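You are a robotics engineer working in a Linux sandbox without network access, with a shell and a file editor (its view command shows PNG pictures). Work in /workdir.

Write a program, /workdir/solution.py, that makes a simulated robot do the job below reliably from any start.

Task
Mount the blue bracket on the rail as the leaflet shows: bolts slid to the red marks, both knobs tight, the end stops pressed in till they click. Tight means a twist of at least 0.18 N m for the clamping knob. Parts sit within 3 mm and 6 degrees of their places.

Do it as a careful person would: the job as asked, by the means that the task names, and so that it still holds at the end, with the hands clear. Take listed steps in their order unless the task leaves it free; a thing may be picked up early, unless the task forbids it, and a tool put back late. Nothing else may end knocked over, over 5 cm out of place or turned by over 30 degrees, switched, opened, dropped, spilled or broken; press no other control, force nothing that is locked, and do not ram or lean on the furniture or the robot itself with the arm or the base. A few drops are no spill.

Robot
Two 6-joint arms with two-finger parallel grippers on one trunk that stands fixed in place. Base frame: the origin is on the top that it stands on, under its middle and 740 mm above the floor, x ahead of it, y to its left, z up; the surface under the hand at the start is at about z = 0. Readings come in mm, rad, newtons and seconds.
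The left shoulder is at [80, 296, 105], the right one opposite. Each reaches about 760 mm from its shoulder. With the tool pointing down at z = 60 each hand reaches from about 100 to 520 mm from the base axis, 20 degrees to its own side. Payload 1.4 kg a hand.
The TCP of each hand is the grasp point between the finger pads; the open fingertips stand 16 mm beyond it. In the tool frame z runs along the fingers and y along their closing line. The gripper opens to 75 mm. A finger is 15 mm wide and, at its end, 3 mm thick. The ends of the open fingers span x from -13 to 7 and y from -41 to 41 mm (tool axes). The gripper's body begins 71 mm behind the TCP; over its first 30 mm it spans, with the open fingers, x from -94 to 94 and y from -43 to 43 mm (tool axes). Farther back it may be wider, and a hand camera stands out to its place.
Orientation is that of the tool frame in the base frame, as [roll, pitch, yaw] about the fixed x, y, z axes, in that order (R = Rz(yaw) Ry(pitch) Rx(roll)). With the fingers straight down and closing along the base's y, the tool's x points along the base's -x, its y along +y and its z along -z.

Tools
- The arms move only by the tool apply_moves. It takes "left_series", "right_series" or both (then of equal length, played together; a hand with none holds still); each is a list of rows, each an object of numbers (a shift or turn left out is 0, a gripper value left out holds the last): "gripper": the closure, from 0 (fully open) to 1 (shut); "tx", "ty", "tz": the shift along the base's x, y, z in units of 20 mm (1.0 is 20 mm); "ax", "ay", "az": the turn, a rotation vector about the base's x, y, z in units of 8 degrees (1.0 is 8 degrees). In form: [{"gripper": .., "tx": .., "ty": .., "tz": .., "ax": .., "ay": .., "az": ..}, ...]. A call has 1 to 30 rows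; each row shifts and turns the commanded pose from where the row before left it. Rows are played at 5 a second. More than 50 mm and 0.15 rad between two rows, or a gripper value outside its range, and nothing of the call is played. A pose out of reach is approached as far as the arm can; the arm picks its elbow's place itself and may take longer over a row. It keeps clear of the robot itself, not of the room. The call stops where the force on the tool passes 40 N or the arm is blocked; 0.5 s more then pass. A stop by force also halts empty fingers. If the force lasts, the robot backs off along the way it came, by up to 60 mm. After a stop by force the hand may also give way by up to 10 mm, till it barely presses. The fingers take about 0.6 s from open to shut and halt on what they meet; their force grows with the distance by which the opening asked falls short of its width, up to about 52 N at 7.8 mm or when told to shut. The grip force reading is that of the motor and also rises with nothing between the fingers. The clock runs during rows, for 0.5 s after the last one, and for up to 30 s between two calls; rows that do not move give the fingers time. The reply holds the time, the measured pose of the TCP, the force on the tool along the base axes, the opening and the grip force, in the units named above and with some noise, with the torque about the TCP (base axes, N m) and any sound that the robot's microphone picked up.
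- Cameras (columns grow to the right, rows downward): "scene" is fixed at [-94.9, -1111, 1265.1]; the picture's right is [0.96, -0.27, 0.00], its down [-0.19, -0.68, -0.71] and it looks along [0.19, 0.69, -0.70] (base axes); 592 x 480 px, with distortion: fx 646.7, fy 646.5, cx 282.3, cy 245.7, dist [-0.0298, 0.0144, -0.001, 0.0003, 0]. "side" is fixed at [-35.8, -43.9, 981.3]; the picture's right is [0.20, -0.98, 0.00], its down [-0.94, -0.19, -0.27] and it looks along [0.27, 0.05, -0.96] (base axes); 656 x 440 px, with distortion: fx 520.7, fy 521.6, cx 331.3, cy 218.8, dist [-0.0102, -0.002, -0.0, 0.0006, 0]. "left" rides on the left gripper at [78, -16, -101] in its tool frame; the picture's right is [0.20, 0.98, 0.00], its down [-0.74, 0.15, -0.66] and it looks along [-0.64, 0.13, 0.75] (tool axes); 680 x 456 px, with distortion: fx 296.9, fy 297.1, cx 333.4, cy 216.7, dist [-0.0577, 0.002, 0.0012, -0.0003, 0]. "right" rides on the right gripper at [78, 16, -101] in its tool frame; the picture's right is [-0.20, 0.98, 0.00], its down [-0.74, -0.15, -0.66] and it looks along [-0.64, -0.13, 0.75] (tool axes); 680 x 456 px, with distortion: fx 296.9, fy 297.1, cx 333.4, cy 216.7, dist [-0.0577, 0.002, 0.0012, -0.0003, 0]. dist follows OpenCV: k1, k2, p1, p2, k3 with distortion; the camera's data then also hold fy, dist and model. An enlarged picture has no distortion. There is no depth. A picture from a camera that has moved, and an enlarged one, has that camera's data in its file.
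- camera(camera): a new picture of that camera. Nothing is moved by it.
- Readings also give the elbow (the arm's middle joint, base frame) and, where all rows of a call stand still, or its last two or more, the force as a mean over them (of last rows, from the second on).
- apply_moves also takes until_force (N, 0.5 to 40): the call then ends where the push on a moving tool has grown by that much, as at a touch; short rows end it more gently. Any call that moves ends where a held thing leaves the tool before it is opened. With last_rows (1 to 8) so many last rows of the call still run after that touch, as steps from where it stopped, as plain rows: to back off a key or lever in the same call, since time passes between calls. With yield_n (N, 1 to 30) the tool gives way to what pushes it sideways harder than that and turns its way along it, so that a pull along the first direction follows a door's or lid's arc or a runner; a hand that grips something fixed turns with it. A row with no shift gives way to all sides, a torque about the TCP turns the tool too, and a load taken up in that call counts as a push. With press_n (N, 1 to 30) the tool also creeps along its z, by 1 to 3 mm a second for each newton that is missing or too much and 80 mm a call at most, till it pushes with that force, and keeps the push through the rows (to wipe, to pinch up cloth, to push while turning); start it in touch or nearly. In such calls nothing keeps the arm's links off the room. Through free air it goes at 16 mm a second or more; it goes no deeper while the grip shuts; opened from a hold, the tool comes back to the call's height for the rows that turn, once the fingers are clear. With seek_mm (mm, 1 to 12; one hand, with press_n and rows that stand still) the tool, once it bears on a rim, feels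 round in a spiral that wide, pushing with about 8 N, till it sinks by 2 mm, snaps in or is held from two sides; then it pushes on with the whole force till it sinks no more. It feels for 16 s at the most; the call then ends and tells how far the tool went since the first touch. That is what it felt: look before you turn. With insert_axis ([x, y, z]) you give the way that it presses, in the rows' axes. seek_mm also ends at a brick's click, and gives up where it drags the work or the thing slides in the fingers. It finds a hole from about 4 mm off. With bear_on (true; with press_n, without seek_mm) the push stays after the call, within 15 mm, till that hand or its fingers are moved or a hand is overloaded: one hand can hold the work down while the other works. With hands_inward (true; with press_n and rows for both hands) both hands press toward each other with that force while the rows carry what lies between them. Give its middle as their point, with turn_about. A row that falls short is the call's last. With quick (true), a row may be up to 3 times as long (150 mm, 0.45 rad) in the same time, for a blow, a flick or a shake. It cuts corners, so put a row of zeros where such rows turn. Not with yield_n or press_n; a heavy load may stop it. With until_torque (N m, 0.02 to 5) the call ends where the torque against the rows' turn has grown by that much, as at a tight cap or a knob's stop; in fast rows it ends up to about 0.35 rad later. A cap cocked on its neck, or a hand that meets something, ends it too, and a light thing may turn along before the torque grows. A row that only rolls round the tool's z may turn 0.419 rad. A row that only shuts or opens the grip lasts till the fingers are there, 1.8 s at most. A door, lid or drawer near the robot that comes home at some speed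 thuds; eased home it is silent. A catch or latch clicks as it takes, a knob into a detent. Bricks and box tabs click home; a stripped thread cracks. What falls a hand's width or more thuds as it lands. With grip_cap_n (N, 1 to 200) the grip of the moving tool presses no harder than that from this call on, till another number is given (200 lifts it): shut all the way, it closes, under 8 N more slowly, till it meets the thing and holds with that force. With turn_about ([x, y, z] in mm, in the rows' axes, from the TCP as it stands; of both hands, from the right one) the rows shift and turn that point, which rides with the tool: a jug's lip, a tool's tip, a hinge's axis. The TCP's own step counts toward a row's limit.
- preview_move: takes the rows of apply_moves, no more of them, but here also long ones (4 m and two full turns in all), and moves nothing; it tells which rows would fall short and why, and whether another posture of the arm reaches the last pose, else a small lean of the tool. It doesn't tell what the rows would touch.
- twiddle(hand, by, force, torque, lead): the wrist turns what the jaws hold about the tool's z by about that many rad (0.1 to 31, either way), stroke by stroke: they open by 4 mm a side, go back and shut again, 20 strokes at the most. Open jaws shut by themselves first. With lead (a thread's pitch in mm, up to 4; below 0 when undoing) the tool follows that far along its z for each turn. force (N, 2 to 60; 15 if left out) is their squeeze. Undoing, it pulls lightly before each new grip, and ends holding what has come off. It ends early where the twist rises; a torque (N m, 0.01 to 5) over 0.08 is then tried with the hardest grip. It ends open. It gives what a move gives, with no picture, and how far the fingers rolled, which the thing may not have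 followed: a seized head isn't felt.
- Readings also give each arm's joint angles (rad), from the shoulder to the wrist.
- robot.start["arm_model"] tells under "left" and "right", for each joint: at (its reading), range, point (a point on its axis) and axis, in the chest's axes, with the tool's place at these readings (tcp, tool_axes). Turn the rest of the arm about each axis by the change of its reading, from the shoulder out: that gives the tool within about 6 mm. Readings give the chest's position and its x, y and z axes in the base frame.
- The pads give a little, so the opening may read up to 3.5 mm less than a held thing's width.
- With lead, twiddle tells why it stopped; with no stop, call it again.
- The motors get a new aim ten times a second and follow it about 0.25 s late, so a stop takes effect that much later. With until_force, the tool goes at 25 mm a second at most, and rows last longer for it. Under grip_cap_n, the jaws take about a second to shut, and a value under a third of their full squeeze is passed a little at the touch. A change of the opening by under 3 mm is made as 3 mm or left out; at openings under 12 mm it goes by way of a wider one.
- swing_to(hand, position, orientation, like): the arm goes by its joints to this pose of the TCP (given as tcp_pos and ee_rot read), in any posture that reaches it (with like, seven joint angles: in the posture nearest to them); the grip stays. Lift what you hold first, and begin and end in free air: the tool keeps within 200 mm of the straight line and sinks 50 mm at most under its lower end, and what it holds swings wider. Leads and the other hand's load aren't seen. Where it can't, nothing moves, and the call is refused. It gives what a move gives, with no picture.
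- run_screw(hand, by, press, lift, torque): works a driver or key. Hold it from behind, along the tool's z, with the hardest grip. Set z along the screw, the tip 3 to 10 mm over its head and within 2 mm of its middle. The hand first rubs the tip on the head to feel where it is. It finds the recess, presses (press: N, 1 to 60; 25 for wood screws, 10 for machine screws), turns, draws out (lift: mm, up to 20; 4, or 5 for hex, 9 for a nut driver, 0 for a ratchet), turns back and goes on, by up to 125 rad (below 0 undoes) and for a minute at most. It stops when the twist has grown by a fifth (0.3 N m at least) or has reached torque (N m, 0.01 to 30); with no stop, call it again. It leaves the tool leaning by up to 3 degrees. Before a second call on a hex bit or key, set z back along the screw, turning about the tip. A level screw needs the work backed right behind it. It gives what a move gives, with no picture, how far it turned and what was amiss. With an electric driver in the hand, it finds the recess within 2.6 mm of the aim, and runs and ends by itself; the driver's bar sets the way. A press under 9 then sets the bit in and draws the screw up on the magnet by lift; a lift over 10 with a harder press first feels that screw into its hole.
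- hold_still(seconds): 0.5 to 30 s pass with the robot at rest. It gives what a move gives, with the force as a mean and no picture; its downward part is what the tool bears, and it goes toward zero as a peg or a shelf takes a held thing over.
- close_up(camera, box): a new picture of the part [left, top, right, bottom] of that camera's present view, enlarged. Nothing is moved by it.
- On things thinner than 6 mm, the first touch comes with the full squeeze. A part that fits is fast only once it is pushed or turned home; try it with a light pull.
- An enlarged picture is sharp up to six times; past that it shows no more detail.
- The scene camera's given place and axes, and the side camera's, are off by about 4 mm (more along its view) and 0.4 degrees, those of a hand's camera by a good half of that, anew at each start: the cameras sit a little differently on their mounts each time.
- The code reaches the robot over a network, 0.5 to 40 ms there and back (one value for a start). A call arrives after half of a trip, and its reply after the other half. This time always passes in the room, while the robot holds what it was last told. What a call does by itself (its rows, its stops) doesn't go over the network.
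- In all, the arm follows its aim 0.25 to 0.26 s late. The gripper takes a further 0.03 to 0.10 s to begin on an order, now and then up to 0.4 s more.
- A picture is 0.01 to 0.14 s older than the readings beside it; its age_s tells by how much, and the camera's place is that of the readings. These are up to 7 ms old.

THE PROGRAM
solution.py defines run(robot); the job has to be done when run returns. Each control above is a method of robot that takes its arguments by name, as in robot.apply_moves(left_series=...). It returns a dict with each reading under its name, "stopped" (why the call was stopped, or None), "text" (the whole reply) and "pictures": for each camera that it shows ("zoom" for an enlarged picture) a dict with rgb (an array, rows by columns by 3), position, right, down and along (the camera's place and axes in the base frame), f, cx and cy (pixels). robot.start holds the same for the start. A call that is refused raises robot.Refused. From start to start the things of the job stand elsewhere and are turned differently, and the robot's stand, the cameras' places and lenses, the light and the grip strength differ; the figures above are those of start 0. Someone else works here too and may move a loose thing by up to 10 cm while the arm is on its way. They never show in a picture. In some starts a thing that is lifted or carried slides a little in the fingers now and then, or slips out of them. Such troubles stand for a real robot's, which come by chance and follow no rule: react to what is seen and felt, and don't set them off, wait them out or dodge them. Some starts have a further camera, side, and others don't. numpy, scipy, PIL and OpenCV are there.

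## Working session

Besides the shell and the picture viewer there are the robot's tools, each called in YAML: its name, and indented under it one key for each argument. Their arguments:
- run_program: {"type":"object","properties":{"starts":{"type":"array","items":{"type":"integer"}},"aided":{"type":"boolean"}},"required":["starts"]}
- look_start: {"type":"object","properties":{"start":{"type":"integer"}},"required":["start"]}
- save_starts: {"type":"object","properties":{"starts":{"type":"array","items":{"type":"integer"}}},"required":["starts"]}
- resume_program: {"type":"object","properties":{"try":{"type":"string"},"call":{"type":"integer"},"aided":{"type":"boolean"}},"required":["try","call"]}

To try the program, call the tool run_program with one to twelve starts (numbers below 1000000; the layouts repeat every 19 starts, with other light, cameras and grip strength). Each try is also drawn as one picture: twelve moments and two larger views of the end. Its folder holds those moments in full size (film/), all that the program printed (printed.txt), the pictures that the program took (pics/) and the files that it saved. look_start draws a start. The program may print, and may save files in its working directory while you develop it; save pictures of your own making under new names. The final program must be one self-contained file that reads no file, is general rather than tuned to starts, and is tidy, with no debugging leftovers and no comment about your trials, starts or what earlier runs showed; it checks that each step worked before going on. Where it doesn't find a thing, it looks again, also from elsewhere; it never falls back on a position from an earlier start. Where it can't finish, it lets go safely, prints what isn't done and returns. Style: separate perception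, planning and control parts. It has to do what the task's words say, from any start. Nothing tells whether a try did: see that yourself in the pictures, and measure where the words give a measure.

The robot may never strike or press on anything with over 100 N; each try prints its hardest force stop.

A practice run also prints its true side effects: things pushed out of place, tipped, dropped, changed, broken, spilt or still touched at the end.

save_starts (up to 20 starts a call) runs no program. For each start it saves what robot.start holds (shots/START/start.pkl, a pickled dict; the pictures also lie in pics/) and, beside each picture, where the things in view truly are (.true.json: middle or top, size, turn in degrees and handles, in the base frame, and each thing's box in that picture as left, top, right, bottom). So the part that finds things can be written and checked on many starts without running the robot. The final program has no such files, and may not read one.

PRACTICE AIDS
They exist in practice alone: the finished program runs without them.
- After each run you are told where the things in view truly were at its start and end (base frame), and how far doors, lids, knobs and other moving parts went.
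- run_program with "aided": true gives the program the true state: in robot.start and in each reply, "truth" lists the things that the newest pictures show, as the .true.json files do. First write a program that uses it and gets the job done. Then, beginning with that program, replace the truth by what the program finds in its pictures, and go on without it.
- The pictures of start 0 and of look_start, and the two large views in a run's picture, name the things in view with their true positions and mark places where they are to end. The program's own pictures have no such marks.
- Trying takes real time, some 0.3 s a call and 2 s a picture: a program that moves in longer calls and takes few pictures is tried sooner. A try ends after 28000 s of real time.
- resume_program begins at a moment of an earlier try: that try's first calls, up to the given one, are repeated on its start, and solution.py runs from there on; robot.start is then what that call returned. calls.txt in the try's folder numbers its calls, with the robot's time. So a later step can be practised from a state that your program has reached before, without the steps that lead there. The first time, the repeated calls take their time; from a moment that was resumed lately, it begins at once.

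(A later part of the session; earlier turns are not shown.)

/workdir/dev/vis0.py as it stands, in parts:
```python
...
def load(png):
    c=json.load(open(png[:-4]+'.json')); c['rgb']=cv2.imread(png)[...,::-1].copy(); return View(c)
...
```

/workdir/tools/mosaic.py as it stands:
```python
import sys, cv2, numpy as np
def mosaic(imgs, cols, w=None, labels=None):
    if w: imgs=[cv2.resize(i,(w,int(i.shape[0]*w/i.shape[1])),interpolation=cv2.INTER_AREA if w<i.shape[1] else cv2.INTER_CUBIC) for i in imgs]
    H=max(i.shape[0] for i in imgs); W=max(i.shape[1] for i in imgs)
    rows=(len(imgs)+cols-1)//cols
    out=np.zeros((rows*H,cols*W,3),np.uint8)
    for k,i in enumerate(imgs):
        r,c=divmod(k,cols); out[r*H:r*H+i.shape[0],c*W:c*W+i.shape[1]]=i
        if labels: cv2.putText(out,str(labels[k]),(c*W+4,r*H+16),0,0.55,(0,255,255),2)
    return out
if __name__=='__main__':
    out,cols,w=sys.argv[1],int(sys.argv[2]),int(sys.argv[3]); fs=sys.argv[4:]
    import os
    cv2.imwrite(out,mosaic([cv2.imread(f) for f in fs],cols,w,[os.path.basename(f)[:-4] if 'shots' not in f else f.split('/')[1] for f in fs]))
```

```bash
cd /workdir && python - <<'E'
import pickle,glob
for r in ('runs/011_start8','runs/011_start13'):
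    log=pickle.load(open(r+'/log.pkl','rb')); fs=[f for f in sorted(glob.glob(r+'/pics/*.png')) if '/000_' not in f]
    z=[e for e in log if e['kind']=='zoom']
    for f,e in zip(fs,z): print(f.split('/')[-1],e['cam'],e['thing'])
E
python tools/mosaic.py view/m.png 5 400 $(ls runs/011_start8/pics/*zoom.png)
```

```text
003_zoom.png left {'name': 'short slot bolt', 'centre': [312.0, 478.0, 28.0], 'size': [13.0, 24.0, 32.0], 'yaw': -96.0, 'tilt': 0, 'foot_top_z': [12.0, 44.0]}
008_zoom.png left {'name': 'short slot bolt', 'centre': [312.0, 478.0, 28.0], 'size': [13.0, 24.0, 32.0], 'yaw': -96.0, 'tilt': 0, 'foot_top_z': [12.0, 44.0]}
013_zoom.png left {'name': 'short slot bolt', 'centre': [312.0, 478.0, 28.0], 'size': [13.0, 24.0, 32.0], 'yaw': -96.0, 'tilt': 0, 'foot_top_z': [12.0, 44.0]}
018_zoom.png left {'name': 'gold washer', 'centre': [263.0, 389.0, 23.0], 'size': [25.0, 24.0, 4.0], 'yaw': -70.0, 'tilt': 0, 'foot_top_z': [21.0, 25.0]}
023_zoom.png left {'name': 'gold washer', 'centre': [263.0, 389.0, 23.0], 'size': [25.0, 24.0, 4.0], 'yaw': -70.0, 'tilt': 0, 'foot_top_z': [21.0, 25.0]}
028_zoom.png left {'name': 'gold washer', 'centre': [263.0, 389.0, 23.0], 'size': [25.0, 24.0, 4.0], 'yaw': -70.0, 'tilt': 0, 'foot_top_z': [21.0, 25.0]}
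033_zoom.png right {'name': 'clamping knob', 'centre': [154.0, -60.0, 12.0], 'size': [32.0, 32.0, 24.0], 'yaw': 53.0, 'tilt': 180, 'foot_top_z': [0.0, 24.0]}
038_zoom.png right {'name': 'clamping knob', 'centre': [154.0, -60.0, 12.0], 'size': [32.0, 32.0, 24.0], 'yaw': 53.0, 'tilt': 180, 'foot_top_z': [0.0, 24.0]}
043_zoom.png right {'name': 'clamping knob', 'centre': [154.0, -60.0, 12.0], 'size': [32.0, 32.0, 24.0], 'yaw': 53.0, 'tilt': 180, 'foot_top_z': [0.0, 24.0]}
048_zoom.png right {'name': 'angle bracket', 'centre': [296.0, -122.0, 35.0], 'size': [116.0, 52.0, 46.0], 'yaw': -91.0, 'tilt': 0, 'foot_top_z': [12.0, 58.0]}
053_zoom.png right {'name': 'angle bracket', 'centre': [296.0, -122.0, 35.0], 'size': [116.0, 52.0, 46.0], 'yaw': -91.0, 'tilt': 0, 'foot_top_z': [12.0, 58.0]}
058_zoom.png right {'name': 'angle bracket', 'centre': [296.0, -122.0, 35.0], 'size': [116.0, 52.0, 46.0], 'yaw': -91.0, 'tilt': 0, 'foot_top_z': [12.0, 58.0]}
062_zoom.png right {'name': 'clamping knob', 'centre': [223.0, -155.0, 24.0], 'size': [32.0, 32.0, 24.0], 'yaw': -91.0, 'tilt': 0, 'foot_top_z': [12.0, 36.0]}
068_zoom.png right {'name': 'clamping knob', 'centre': [223.0, -155.0, 24.0], 'size': [32.0, 32.0, 24.0], 'yaw': -91.0, 'tilt': 0, 'foot_top_z': [12.0, 36.0]}
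072_zoom.png right {'name': 'clamping knob', 'centre': [223.0, -155.0, 24.0], 'size': [32.0, 32.0, 24.0], 'yaw': -91.0, 'tilt': 0, 'foot_top_z': [12.0, 36.0]}
077_zoom.png right {'name': 'end stop', 'centre': [233.0, -231.0, 24.0], 'size': [14.0, 32.0, 22.0], 'yaw': -91.0, 'tilt': 0, 'foot_top_z': [13.0, 35.0]}
083_zoom.png right {'name': 'end stop', 'centre': [233.0, -231.0, 24.0], 'size': [14.0, 32.0, 22.0], 'yaw': -91.0, 'tilt': 0, 'foot_top_z': [13.0, 35.0]}
087_zoom.png right {'name': 'end stop', 'centre': [233.0, -231.0, 24.0], 'size': [14.0, 32.0, 22.0], 'yaw': -91.0, 'tilt': 0, 'foot_top_z': [13.0, 35.0]}
092_zoom.png right {'name': 'end stop', 'centre': [345.0, -232.0, 7.0], 'size': [14.0, 32.0, 22.0], 'yaw': -6.0, 'tilt': 90, 'foot_top_z': [0.0, 14.0]}
097_zoom.png right {'name': 'end stop', 'centre': [345.0, -232.0, 7.0], 'size': [14.0, 32.0, 22.0], 'yaw': -6.0, 'tilt': 90, 'foot_top_z': [0.0, 14.0]}
102_zoom.png right {'name': 'end stop', 'centre': [345.0, -232.0, 7.0], 'size': [14.0, 32.0, 22.0], 'yaw': -6.0, 'tilt': 90, 'foot_top_z': [0.0, 14.0]}
003_zoom.png left {'name': 'short slot bolt', 'centre': [326.0, 254.0, 28.0], 'size': [13.0, 24.0, 32.0], 'yaw': 96.0, 'tilt': 0, 'foot_top_z': [12.0, 44.0]}
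008_zoom.png left {'name': 'short slot bolt', 'centre': [326.0, 254.0, 28.0], 'size': [13.0, 24.0, 32.0], 'yaw': 96.0, 'tilt': 0, 'foot_top_z': [12.0, 44.0]}
013_zoom.png left {'name': 'short slot bolt', 'centre': [326.0, 254.0, 28.0], 'size': [13.0, 24.0, 32.0], 'yaw': 96.0, 'tilt': 0, 'foot_top_z': [12.0, 44.0]}
017_zoom.png left {'name': 'gold washer', 'centre': [238.0, 246.0, 23.0], 'size': [25.0, 24.0, 4.0], 'yaw': -87.0, 'tilt': 0, 'foot_top_z': [21.0, 25.0]}
023_zoom.png left {'name': 'gold washer', 'centre': [238.0, 246.0, 23.0], 'size': [25.0, 24.0, 4.0], 'yaw': -87.0, 'tilt': 0, 'foot_top_z': [21.0, 25.0]}
027_zoom.png left {'name': 'gold washer', 'centre': [238.0, 246.0, 23.0], 'size': [25.0, 24.0, 4.0], 'yaw': -87.0, 'tilt': 0, 'foot_top_z': [21.0, 25.0]}
032_zoom.png left {'name': 'short slot bolt', 'centre': [223.0, 111.0, 6.0], 'size': [13.0, 24.0, 32.0], 'yaw': -90.0, 'tilt': 94, 'foot_top_z': [-2.0, 13.0]}
038_zoom.png left {'name': 'short slot bolt', 'centre': [223.0, 111.0, 6.0], 'size': [13.0, 24.0, 32.0], 'yaw': -90.0, 'tilt': 94, 'foot_top_z': [-2.0, 13.0]}
042_zoom.png left {'name': 'short slot bolt', 'centre': [223.0, 111.0, 6.0], 'size': [13.0, 24.0, 32.0], 'yaw': -90.0, 'tilt': 94, 'foot_top_z': [-2.0, 13.0]}
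047_zoom.png right {'name': 'clamping knob', 'centre': [184.0, -192.0, 15.0], 'size': [32.0, 32.0, 24.0], 'yaw': -90.0, 'tilt': 90, 'foot_top_z': [-4.0, 35.0]}
052_zoom.png right {'name': 'clamping knob', 'centre': [184.0, -192.0, 15.0], 'size': [32.0, 32.0, 24.0], 'yaw': -90.0, 'tilt': 90, 'foot_top_z': [-4.0, 35.0]}
057_zoom.png right {'name': 'clamping knob', 'centre': [184.0, -192.0, 15.0], 'size': [32.0, 32.0, 24.0], 'yaw': -90.0, 'tilt': 90, 'foot_top_z': [-4.0, 35.0]}
062_zoom.png right {'name': 'angle bracket', 'centre': [325.0, -260.0, 35.0], 'size': [116.0, 52.0, 46.0], 'yaw': 139.0, 'tilt': 0, 'foot_top_z': [12.0, 58.0]}
067_zoom.png right {'name': 'angle bracket', 'centre': [325.0, -260.0, 35.0], 'size': [116.0, 52.0, 46.0], 'yaw': 139.0, 'tilt': 0, 'foot_top_z': [12.0, 58.0]}
072_zoom.png right {'name': 'angle bracket', 'centre': [325.0, -260.0, 35.0], 'size': [116.0, 52.0, 46.0], 'yaw': 139.0, 'tilt': 0, 'foot_top_z': [12.0, 58.0]}
076_zoom.png right {'name': 'clamping knob', 'centre': [225.0, -289.0, 24.0], 'size': [32.0, 32.0, 24.0], 'yaw': -90.0, 'tilt': 0, 'foot_top_z': [12.0, 36.0]}
082_zoom.png right {'name': 'clamping knob', 'centre': [225.0, -289.0, 24.0], 'size': [32.0, 32.0, 24.0], 'yaw': -90.0, 'tilt': 0, 'foot_top_z': [12.0, 36.0]}
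086_zoom.png right {'name': 'clamping knob', 'centre': [225.0, -289.0, 24.0], 'size': [32.0, 32.0, 24.0], 'yaw': -90.0, 'tilt': 0, 'foot_top_z': [12.0, 36.0]}
091_zoom.png right {'name': 'end stop', 'centre': [237.0, -365.0, 24.0], 'size': [14.0, 32.0, 22.0], 'yaw': -90.0, 'tilt': 0, 'foot_top_z': [13.0, 35.0]}
097_zoom.png right {'name': 'end stop', 'centre': [237.0, -365.0, 24.0], 'size': [14.0, 32.0, 22.0], 'yaw': -90.0, 'tilt': 0, 'foot_top_z': [13.0, 35.0]}
101_zoom.png right {'name': 'end stop', 'centre': [237.0, -365.0, 24.0], 'size': [14.0, 32.0, 22.0], 'yaw': -90.0, 'tilt': 0, 'foot_top_z': [13.0, 35.0]}
```

View /workdir/view/m.png

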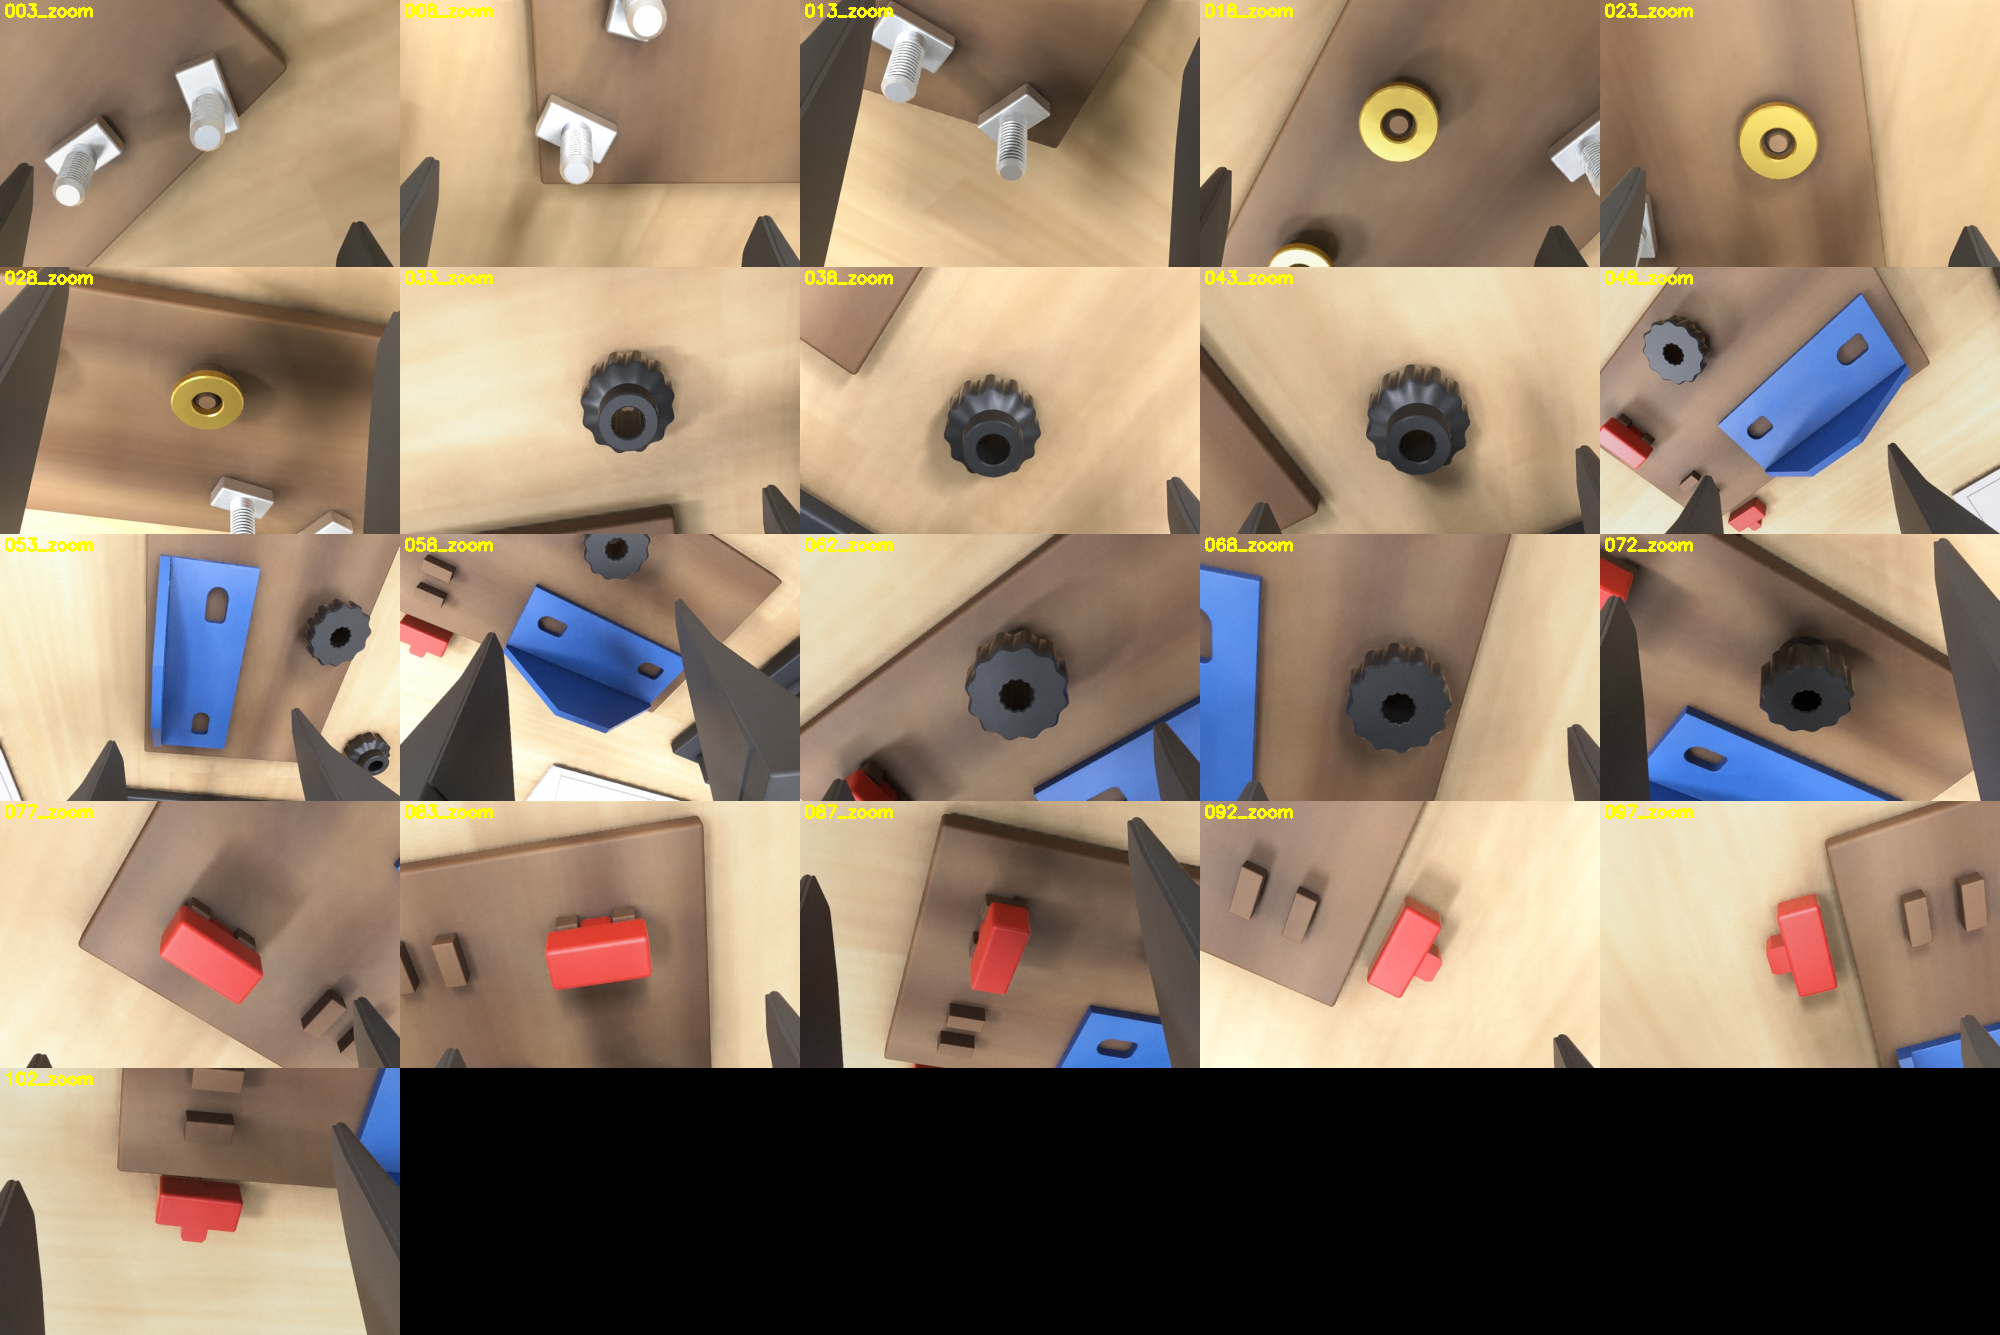

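```bash
cd /workdir && python tools/mosaic.py view/m.png 6 330 $(ls runs/011_start13/pics/*zoom.png); ls runs/003_start0/pics; python tools/mosaic.py view/m2.png 3 660 $(ls runs/003_start0/pics/*zoom.png)
```

```text
000_left.json
000_left.png
000_right.json
000_right.png
000_scene.json
000_scene.png
000_side.json
000_side.png
002_side.json
002_side.png
003_zoom.json
003_zoom.png
004_zoom.json
004_zoom.png
005_zoom.json
005_zoom.png
006_zoom.json
006_zoom.png
007_zoom.json
007_zoom.png
008_zoom.json
008_zoom.png
009_zoom.json
009_zoom.png
010_zoom.json
010_zoom.png
```

View /workdir/view/m.png

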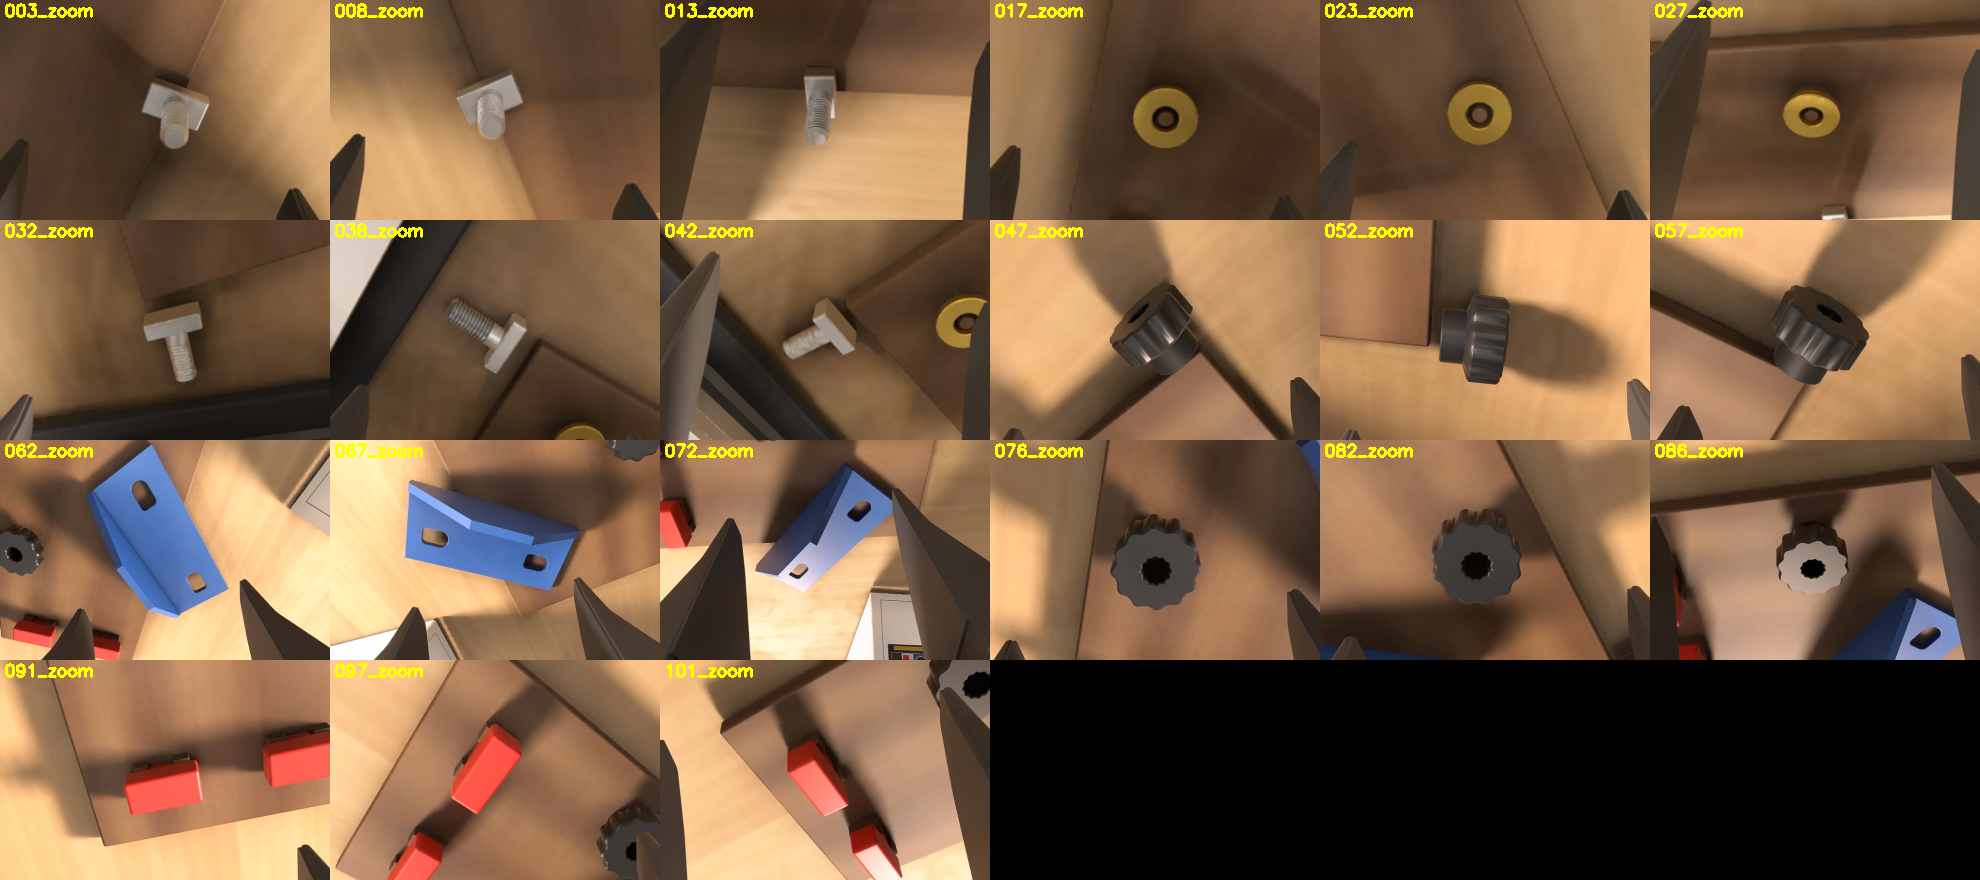

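View /workdir/view/m2.png

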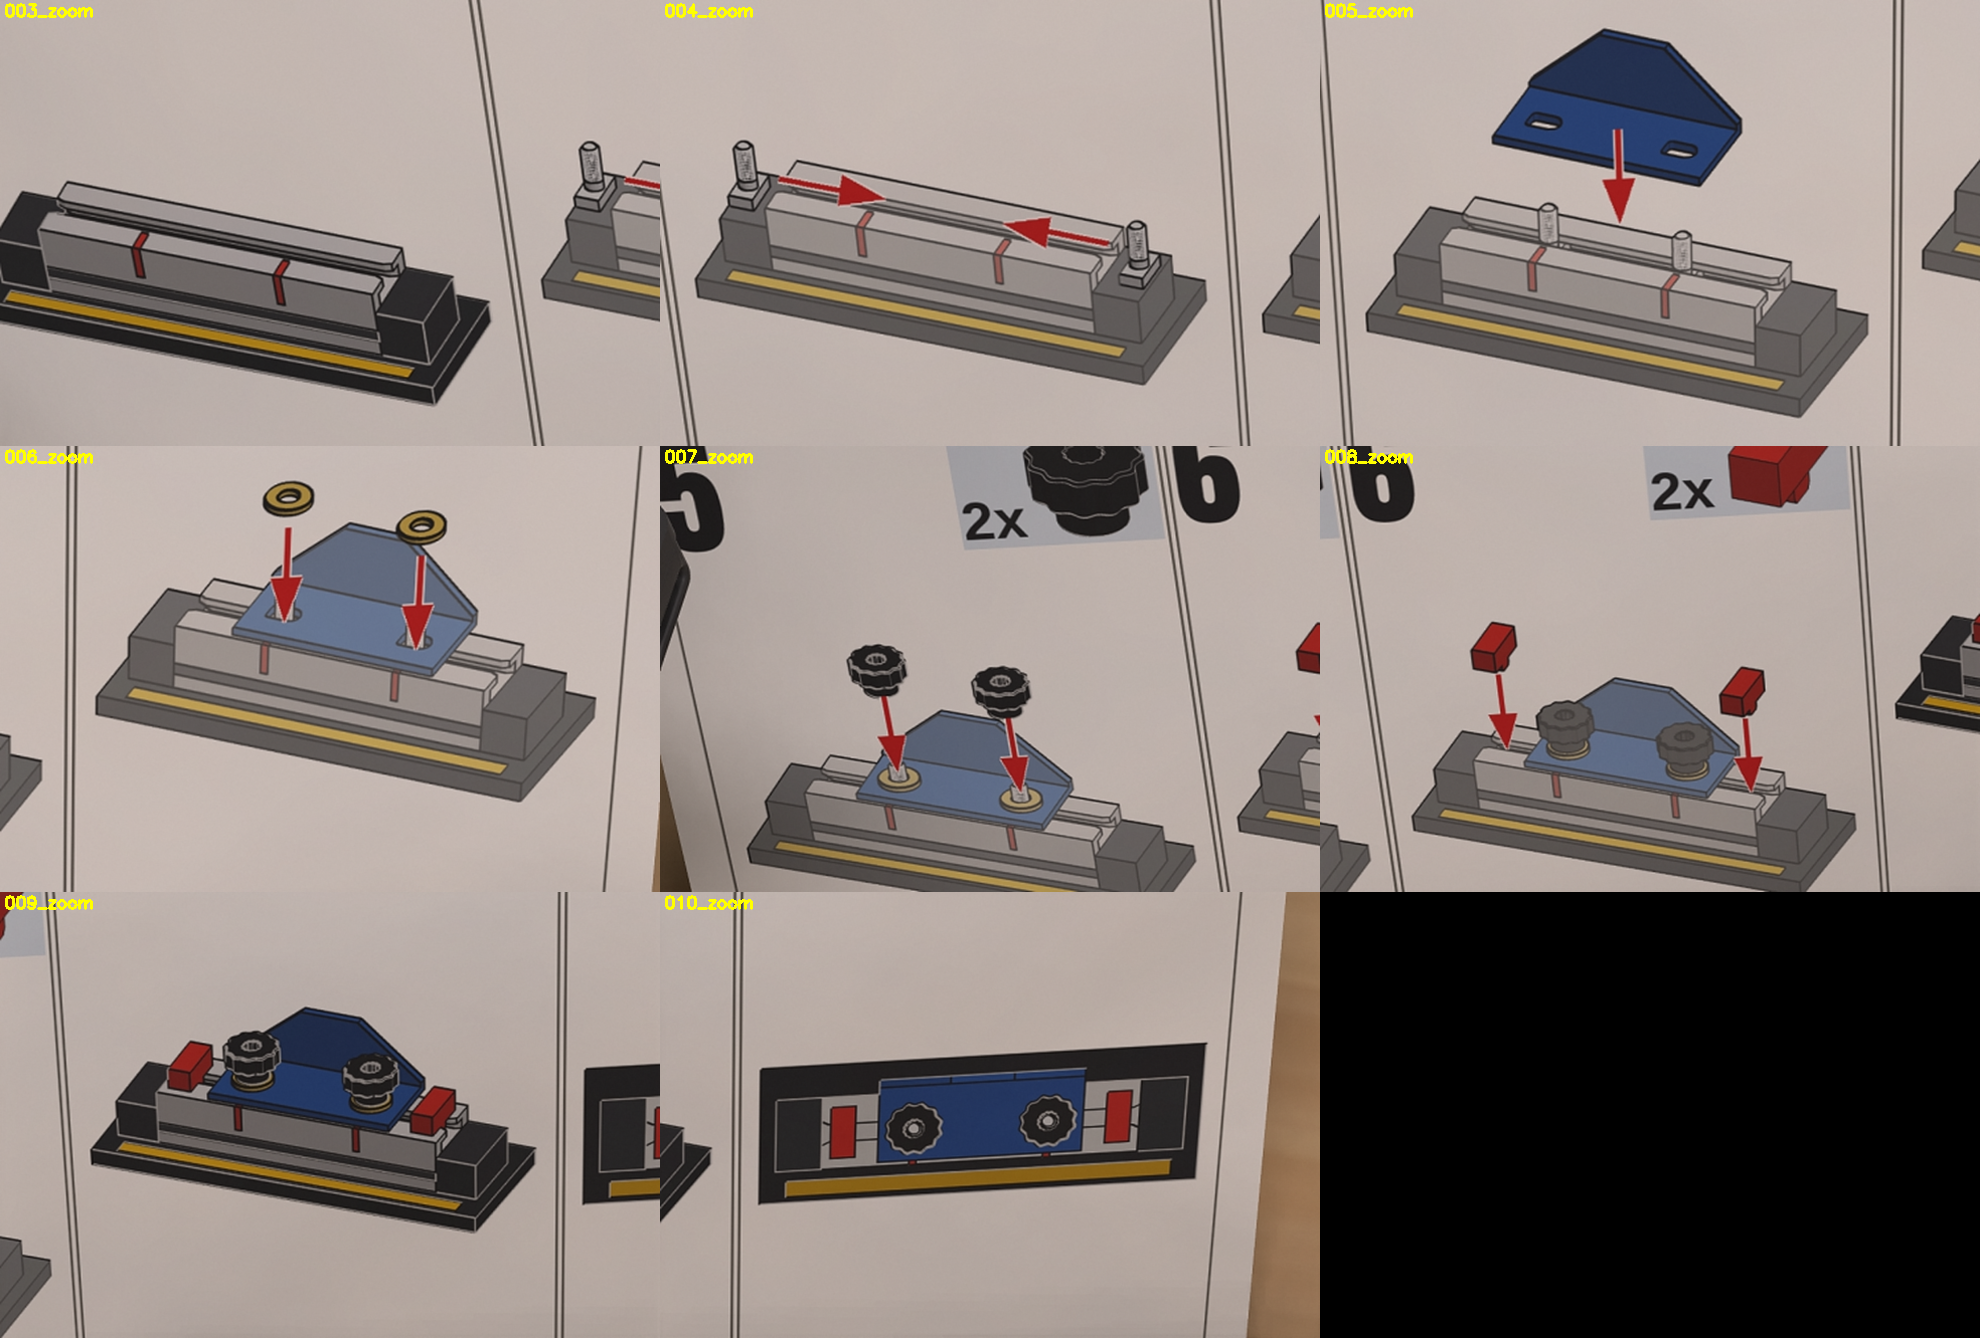

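```bash
cd /workdir && cat > dev/t8.py <<'E'
import cv2,numpy as np
im=cv2.imread('runs/003_start0/pics/010_zoom.png'); print(im.shape)
m=(im.max(2)<110)|((im[...,0]<80))
m[:,600:]=0; m[:120]=0; m[340:]=0; m[:,:90]=0
n,l,st,_=cv2.connectedComponentsWithStats(m.astype(np.uint8)); k=1+st[1:,4].argmax()
c=cv2.convexHull(np.argwhere(l==k)[:,::-1].astype(np.int32)); q=cv2.approxPolyDP(c,6,True)[:,0]; print(q)
q=q.astype(np.float32); o=[np.argmin(q@(1,1)),np.argmax(q@(1,-1)),np.argmax(q@(1,1)),np.argmin(q@(1,-1))]; q=q[o]
s=7; dst=np.float32([[-125,-42.5],[125,-42.5],[125,42.5],[-125,42.5]])*s+(130*s,47*s)
w=cv2.warpPerspective(im,cv2.getPerspectiveTransform(q,np.float32(dst)),(260*s,94*s),flags=cv2.INTER_CUBIC)
for x in range(-120,121,10): cv2.line(w,((x+130)*s,0),((x+130)*s,14),(0,255,0)); cv2.putText(w,str(x),((x+130)*s-10,28),0,.4,(0,255,0))
for y in range(-40,41,10): cv2.line(w,(0,(47-y)*s),(14,(47-y)*s),(0,255,0)); cv2.putText(w,str(y),(16,(47-y)*s+4),0,.4,(0,255,0))
cv2.imwrite('view/m.png',w)
red=(w[...,2]>110)&(w[...,1]<70); n,l,st,ce=cv2.connectedComponentsWithStats(red.astype(np.uint8))
for a,b in zip(st[1:],ce[1:]):
    if a[4]>100: print('red',b/s-(130,47),a[2:4]/s)
blue=(w[...,0].astype(int)-w[...,2]>25); ys,xs=np.nonzero(blue); print('blue',xs.min()/s-130,xs.max()/s-130,47-ys.min()/s,47-ys.max()/s)
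E
python dev/t8.py
```

```text
(444, 656, 3)
[[543 150]
 [530 285]
 [ 98 310]
 [101 175]]
red [-78.27550112   0.1928182 ] [12.57142857 30.28571429]
red [78.24632983  0.14199172] [12.71428571 30.42857143]
blue -57.85714285714286 57.85714285714286 30.714285714285715 -19.85714285714286
```

View /workdir/view/m.png

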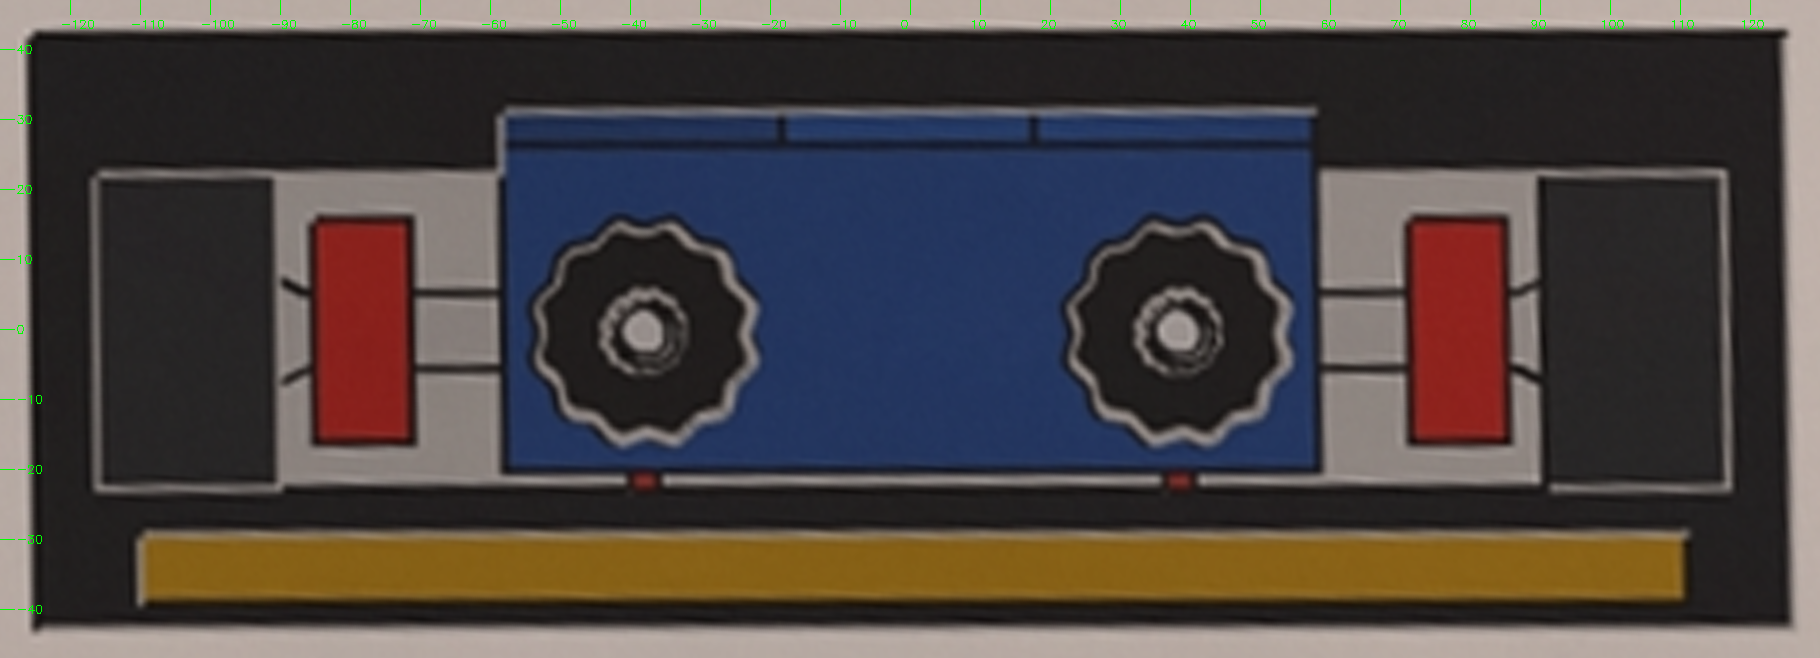

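```bash
cd /workdir
python tools/mosaic.py view/m.png 5 400 $(for i in $(seq 0 18); do echo shots/$i/pics/000_scene.png; done); python - <<'E'
import json,glob,numpy as np
for i in range(19):
    seen={}
    for f in glob.glob(f'/workdir/shots/{i}/pics/*.true.json'):
        d=json.load(open(f)); d=d['things'] if isinstance(d,dict) and 'things' in d else d
        for t in d: seen[(t['name'],tuple(t.get('centre',t.get('top',[]))))]=t
    o=[t for t in seen.values() if t['name'] not in('angle bracket','short slot bolt','gold washer','clamping knob','end stop')]
    print(i,' | '.join('%s %s %s %s'%(t['name'][:9],[int(x) for x in t['centre'][:2]],[int(x) for x in t['size']],t.get('yaw')) for t in sorted(o,key=lambda t:t['name'])), 'side' if glob.glob(f'/workdir/shots/{i}/pics/*side.png') else '')
E
```

```text
0 bracket b [265, -240] [210, 130, 20] -90.0 | rail leaf [540, 120] [420, 193, 265] -74.0 | short bol [250, 285] [200, 120, 24] -111.0 | slotted r [198, 47] [250, 85, 54] 179.0 side
1 bracket b [265, -240] [210, 130, 20] -90.0 | rail leaf [556, 114] [420, 193, 265] -80.0 | short bol [248, 285] [200, 120, 24] -98.0 | slotted r [213, -6] [250, 85, 54] -28.0 side
2 bracket b [265, -240] [210, 130, 20] -90.0 | rail leaf [514, 116] [420, 193, 265] -96.0 | short bol [253, 300] [200, 120, 24] -106.0 | slotted r [234, -8] [250, 85, 54] 5.0 side
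3 bracket b [265, -290] [210, 130, 20] -90.0 | rail leaf [484, 14] [420, 193, 265] -95.0 | short bol [281, 256] [200, 120, 24] -86.0 | slotted r [203, -20] [250, 85, 54] -11.0 side
4 bracket b [265, -290] [210, 130, 20] -90.0 | rail leaf [544, -28] [420, 193, 265] -91.0 | short bol [284, 204] [200, 120, 24] -69.0 | slotted r [240, 21] [250, 85, 54] 176.0 side
5 bracket b [265, -240] [210, 130, 20] -90.0 | rail leaf [518, 116] [420, 193, 265] -106.0 | short bol [258, 306] [200, 120, 24] -99.0 | slotted r [215, 2] [250, 85, 54] -17.0 side
6 bracket b [265, -340] [210, 130, 20] -90.0 | rail leaf [555, -87] [420, 193, 265] -84.0 | short bol [268, 179] [200, 120, 24] -74.0 | slotted r [268, -78] [250, 85, 54] 149.0 side
7 bracket b [265, -240] [210, 130, 20] -90.0 | rail leaf [542, 110] [420, 193, 265] -103.0 | short bol [241, 325] [200, 120, 24] -67.0 | slotted r [192, -2] [250, 85, 54] -40.0 sideTraceback (most recent call last):
  File "<stdin>", line 8, in <module>
  File "<stdin>", line 8, in <genexpr>
KeyError: 'size'
```

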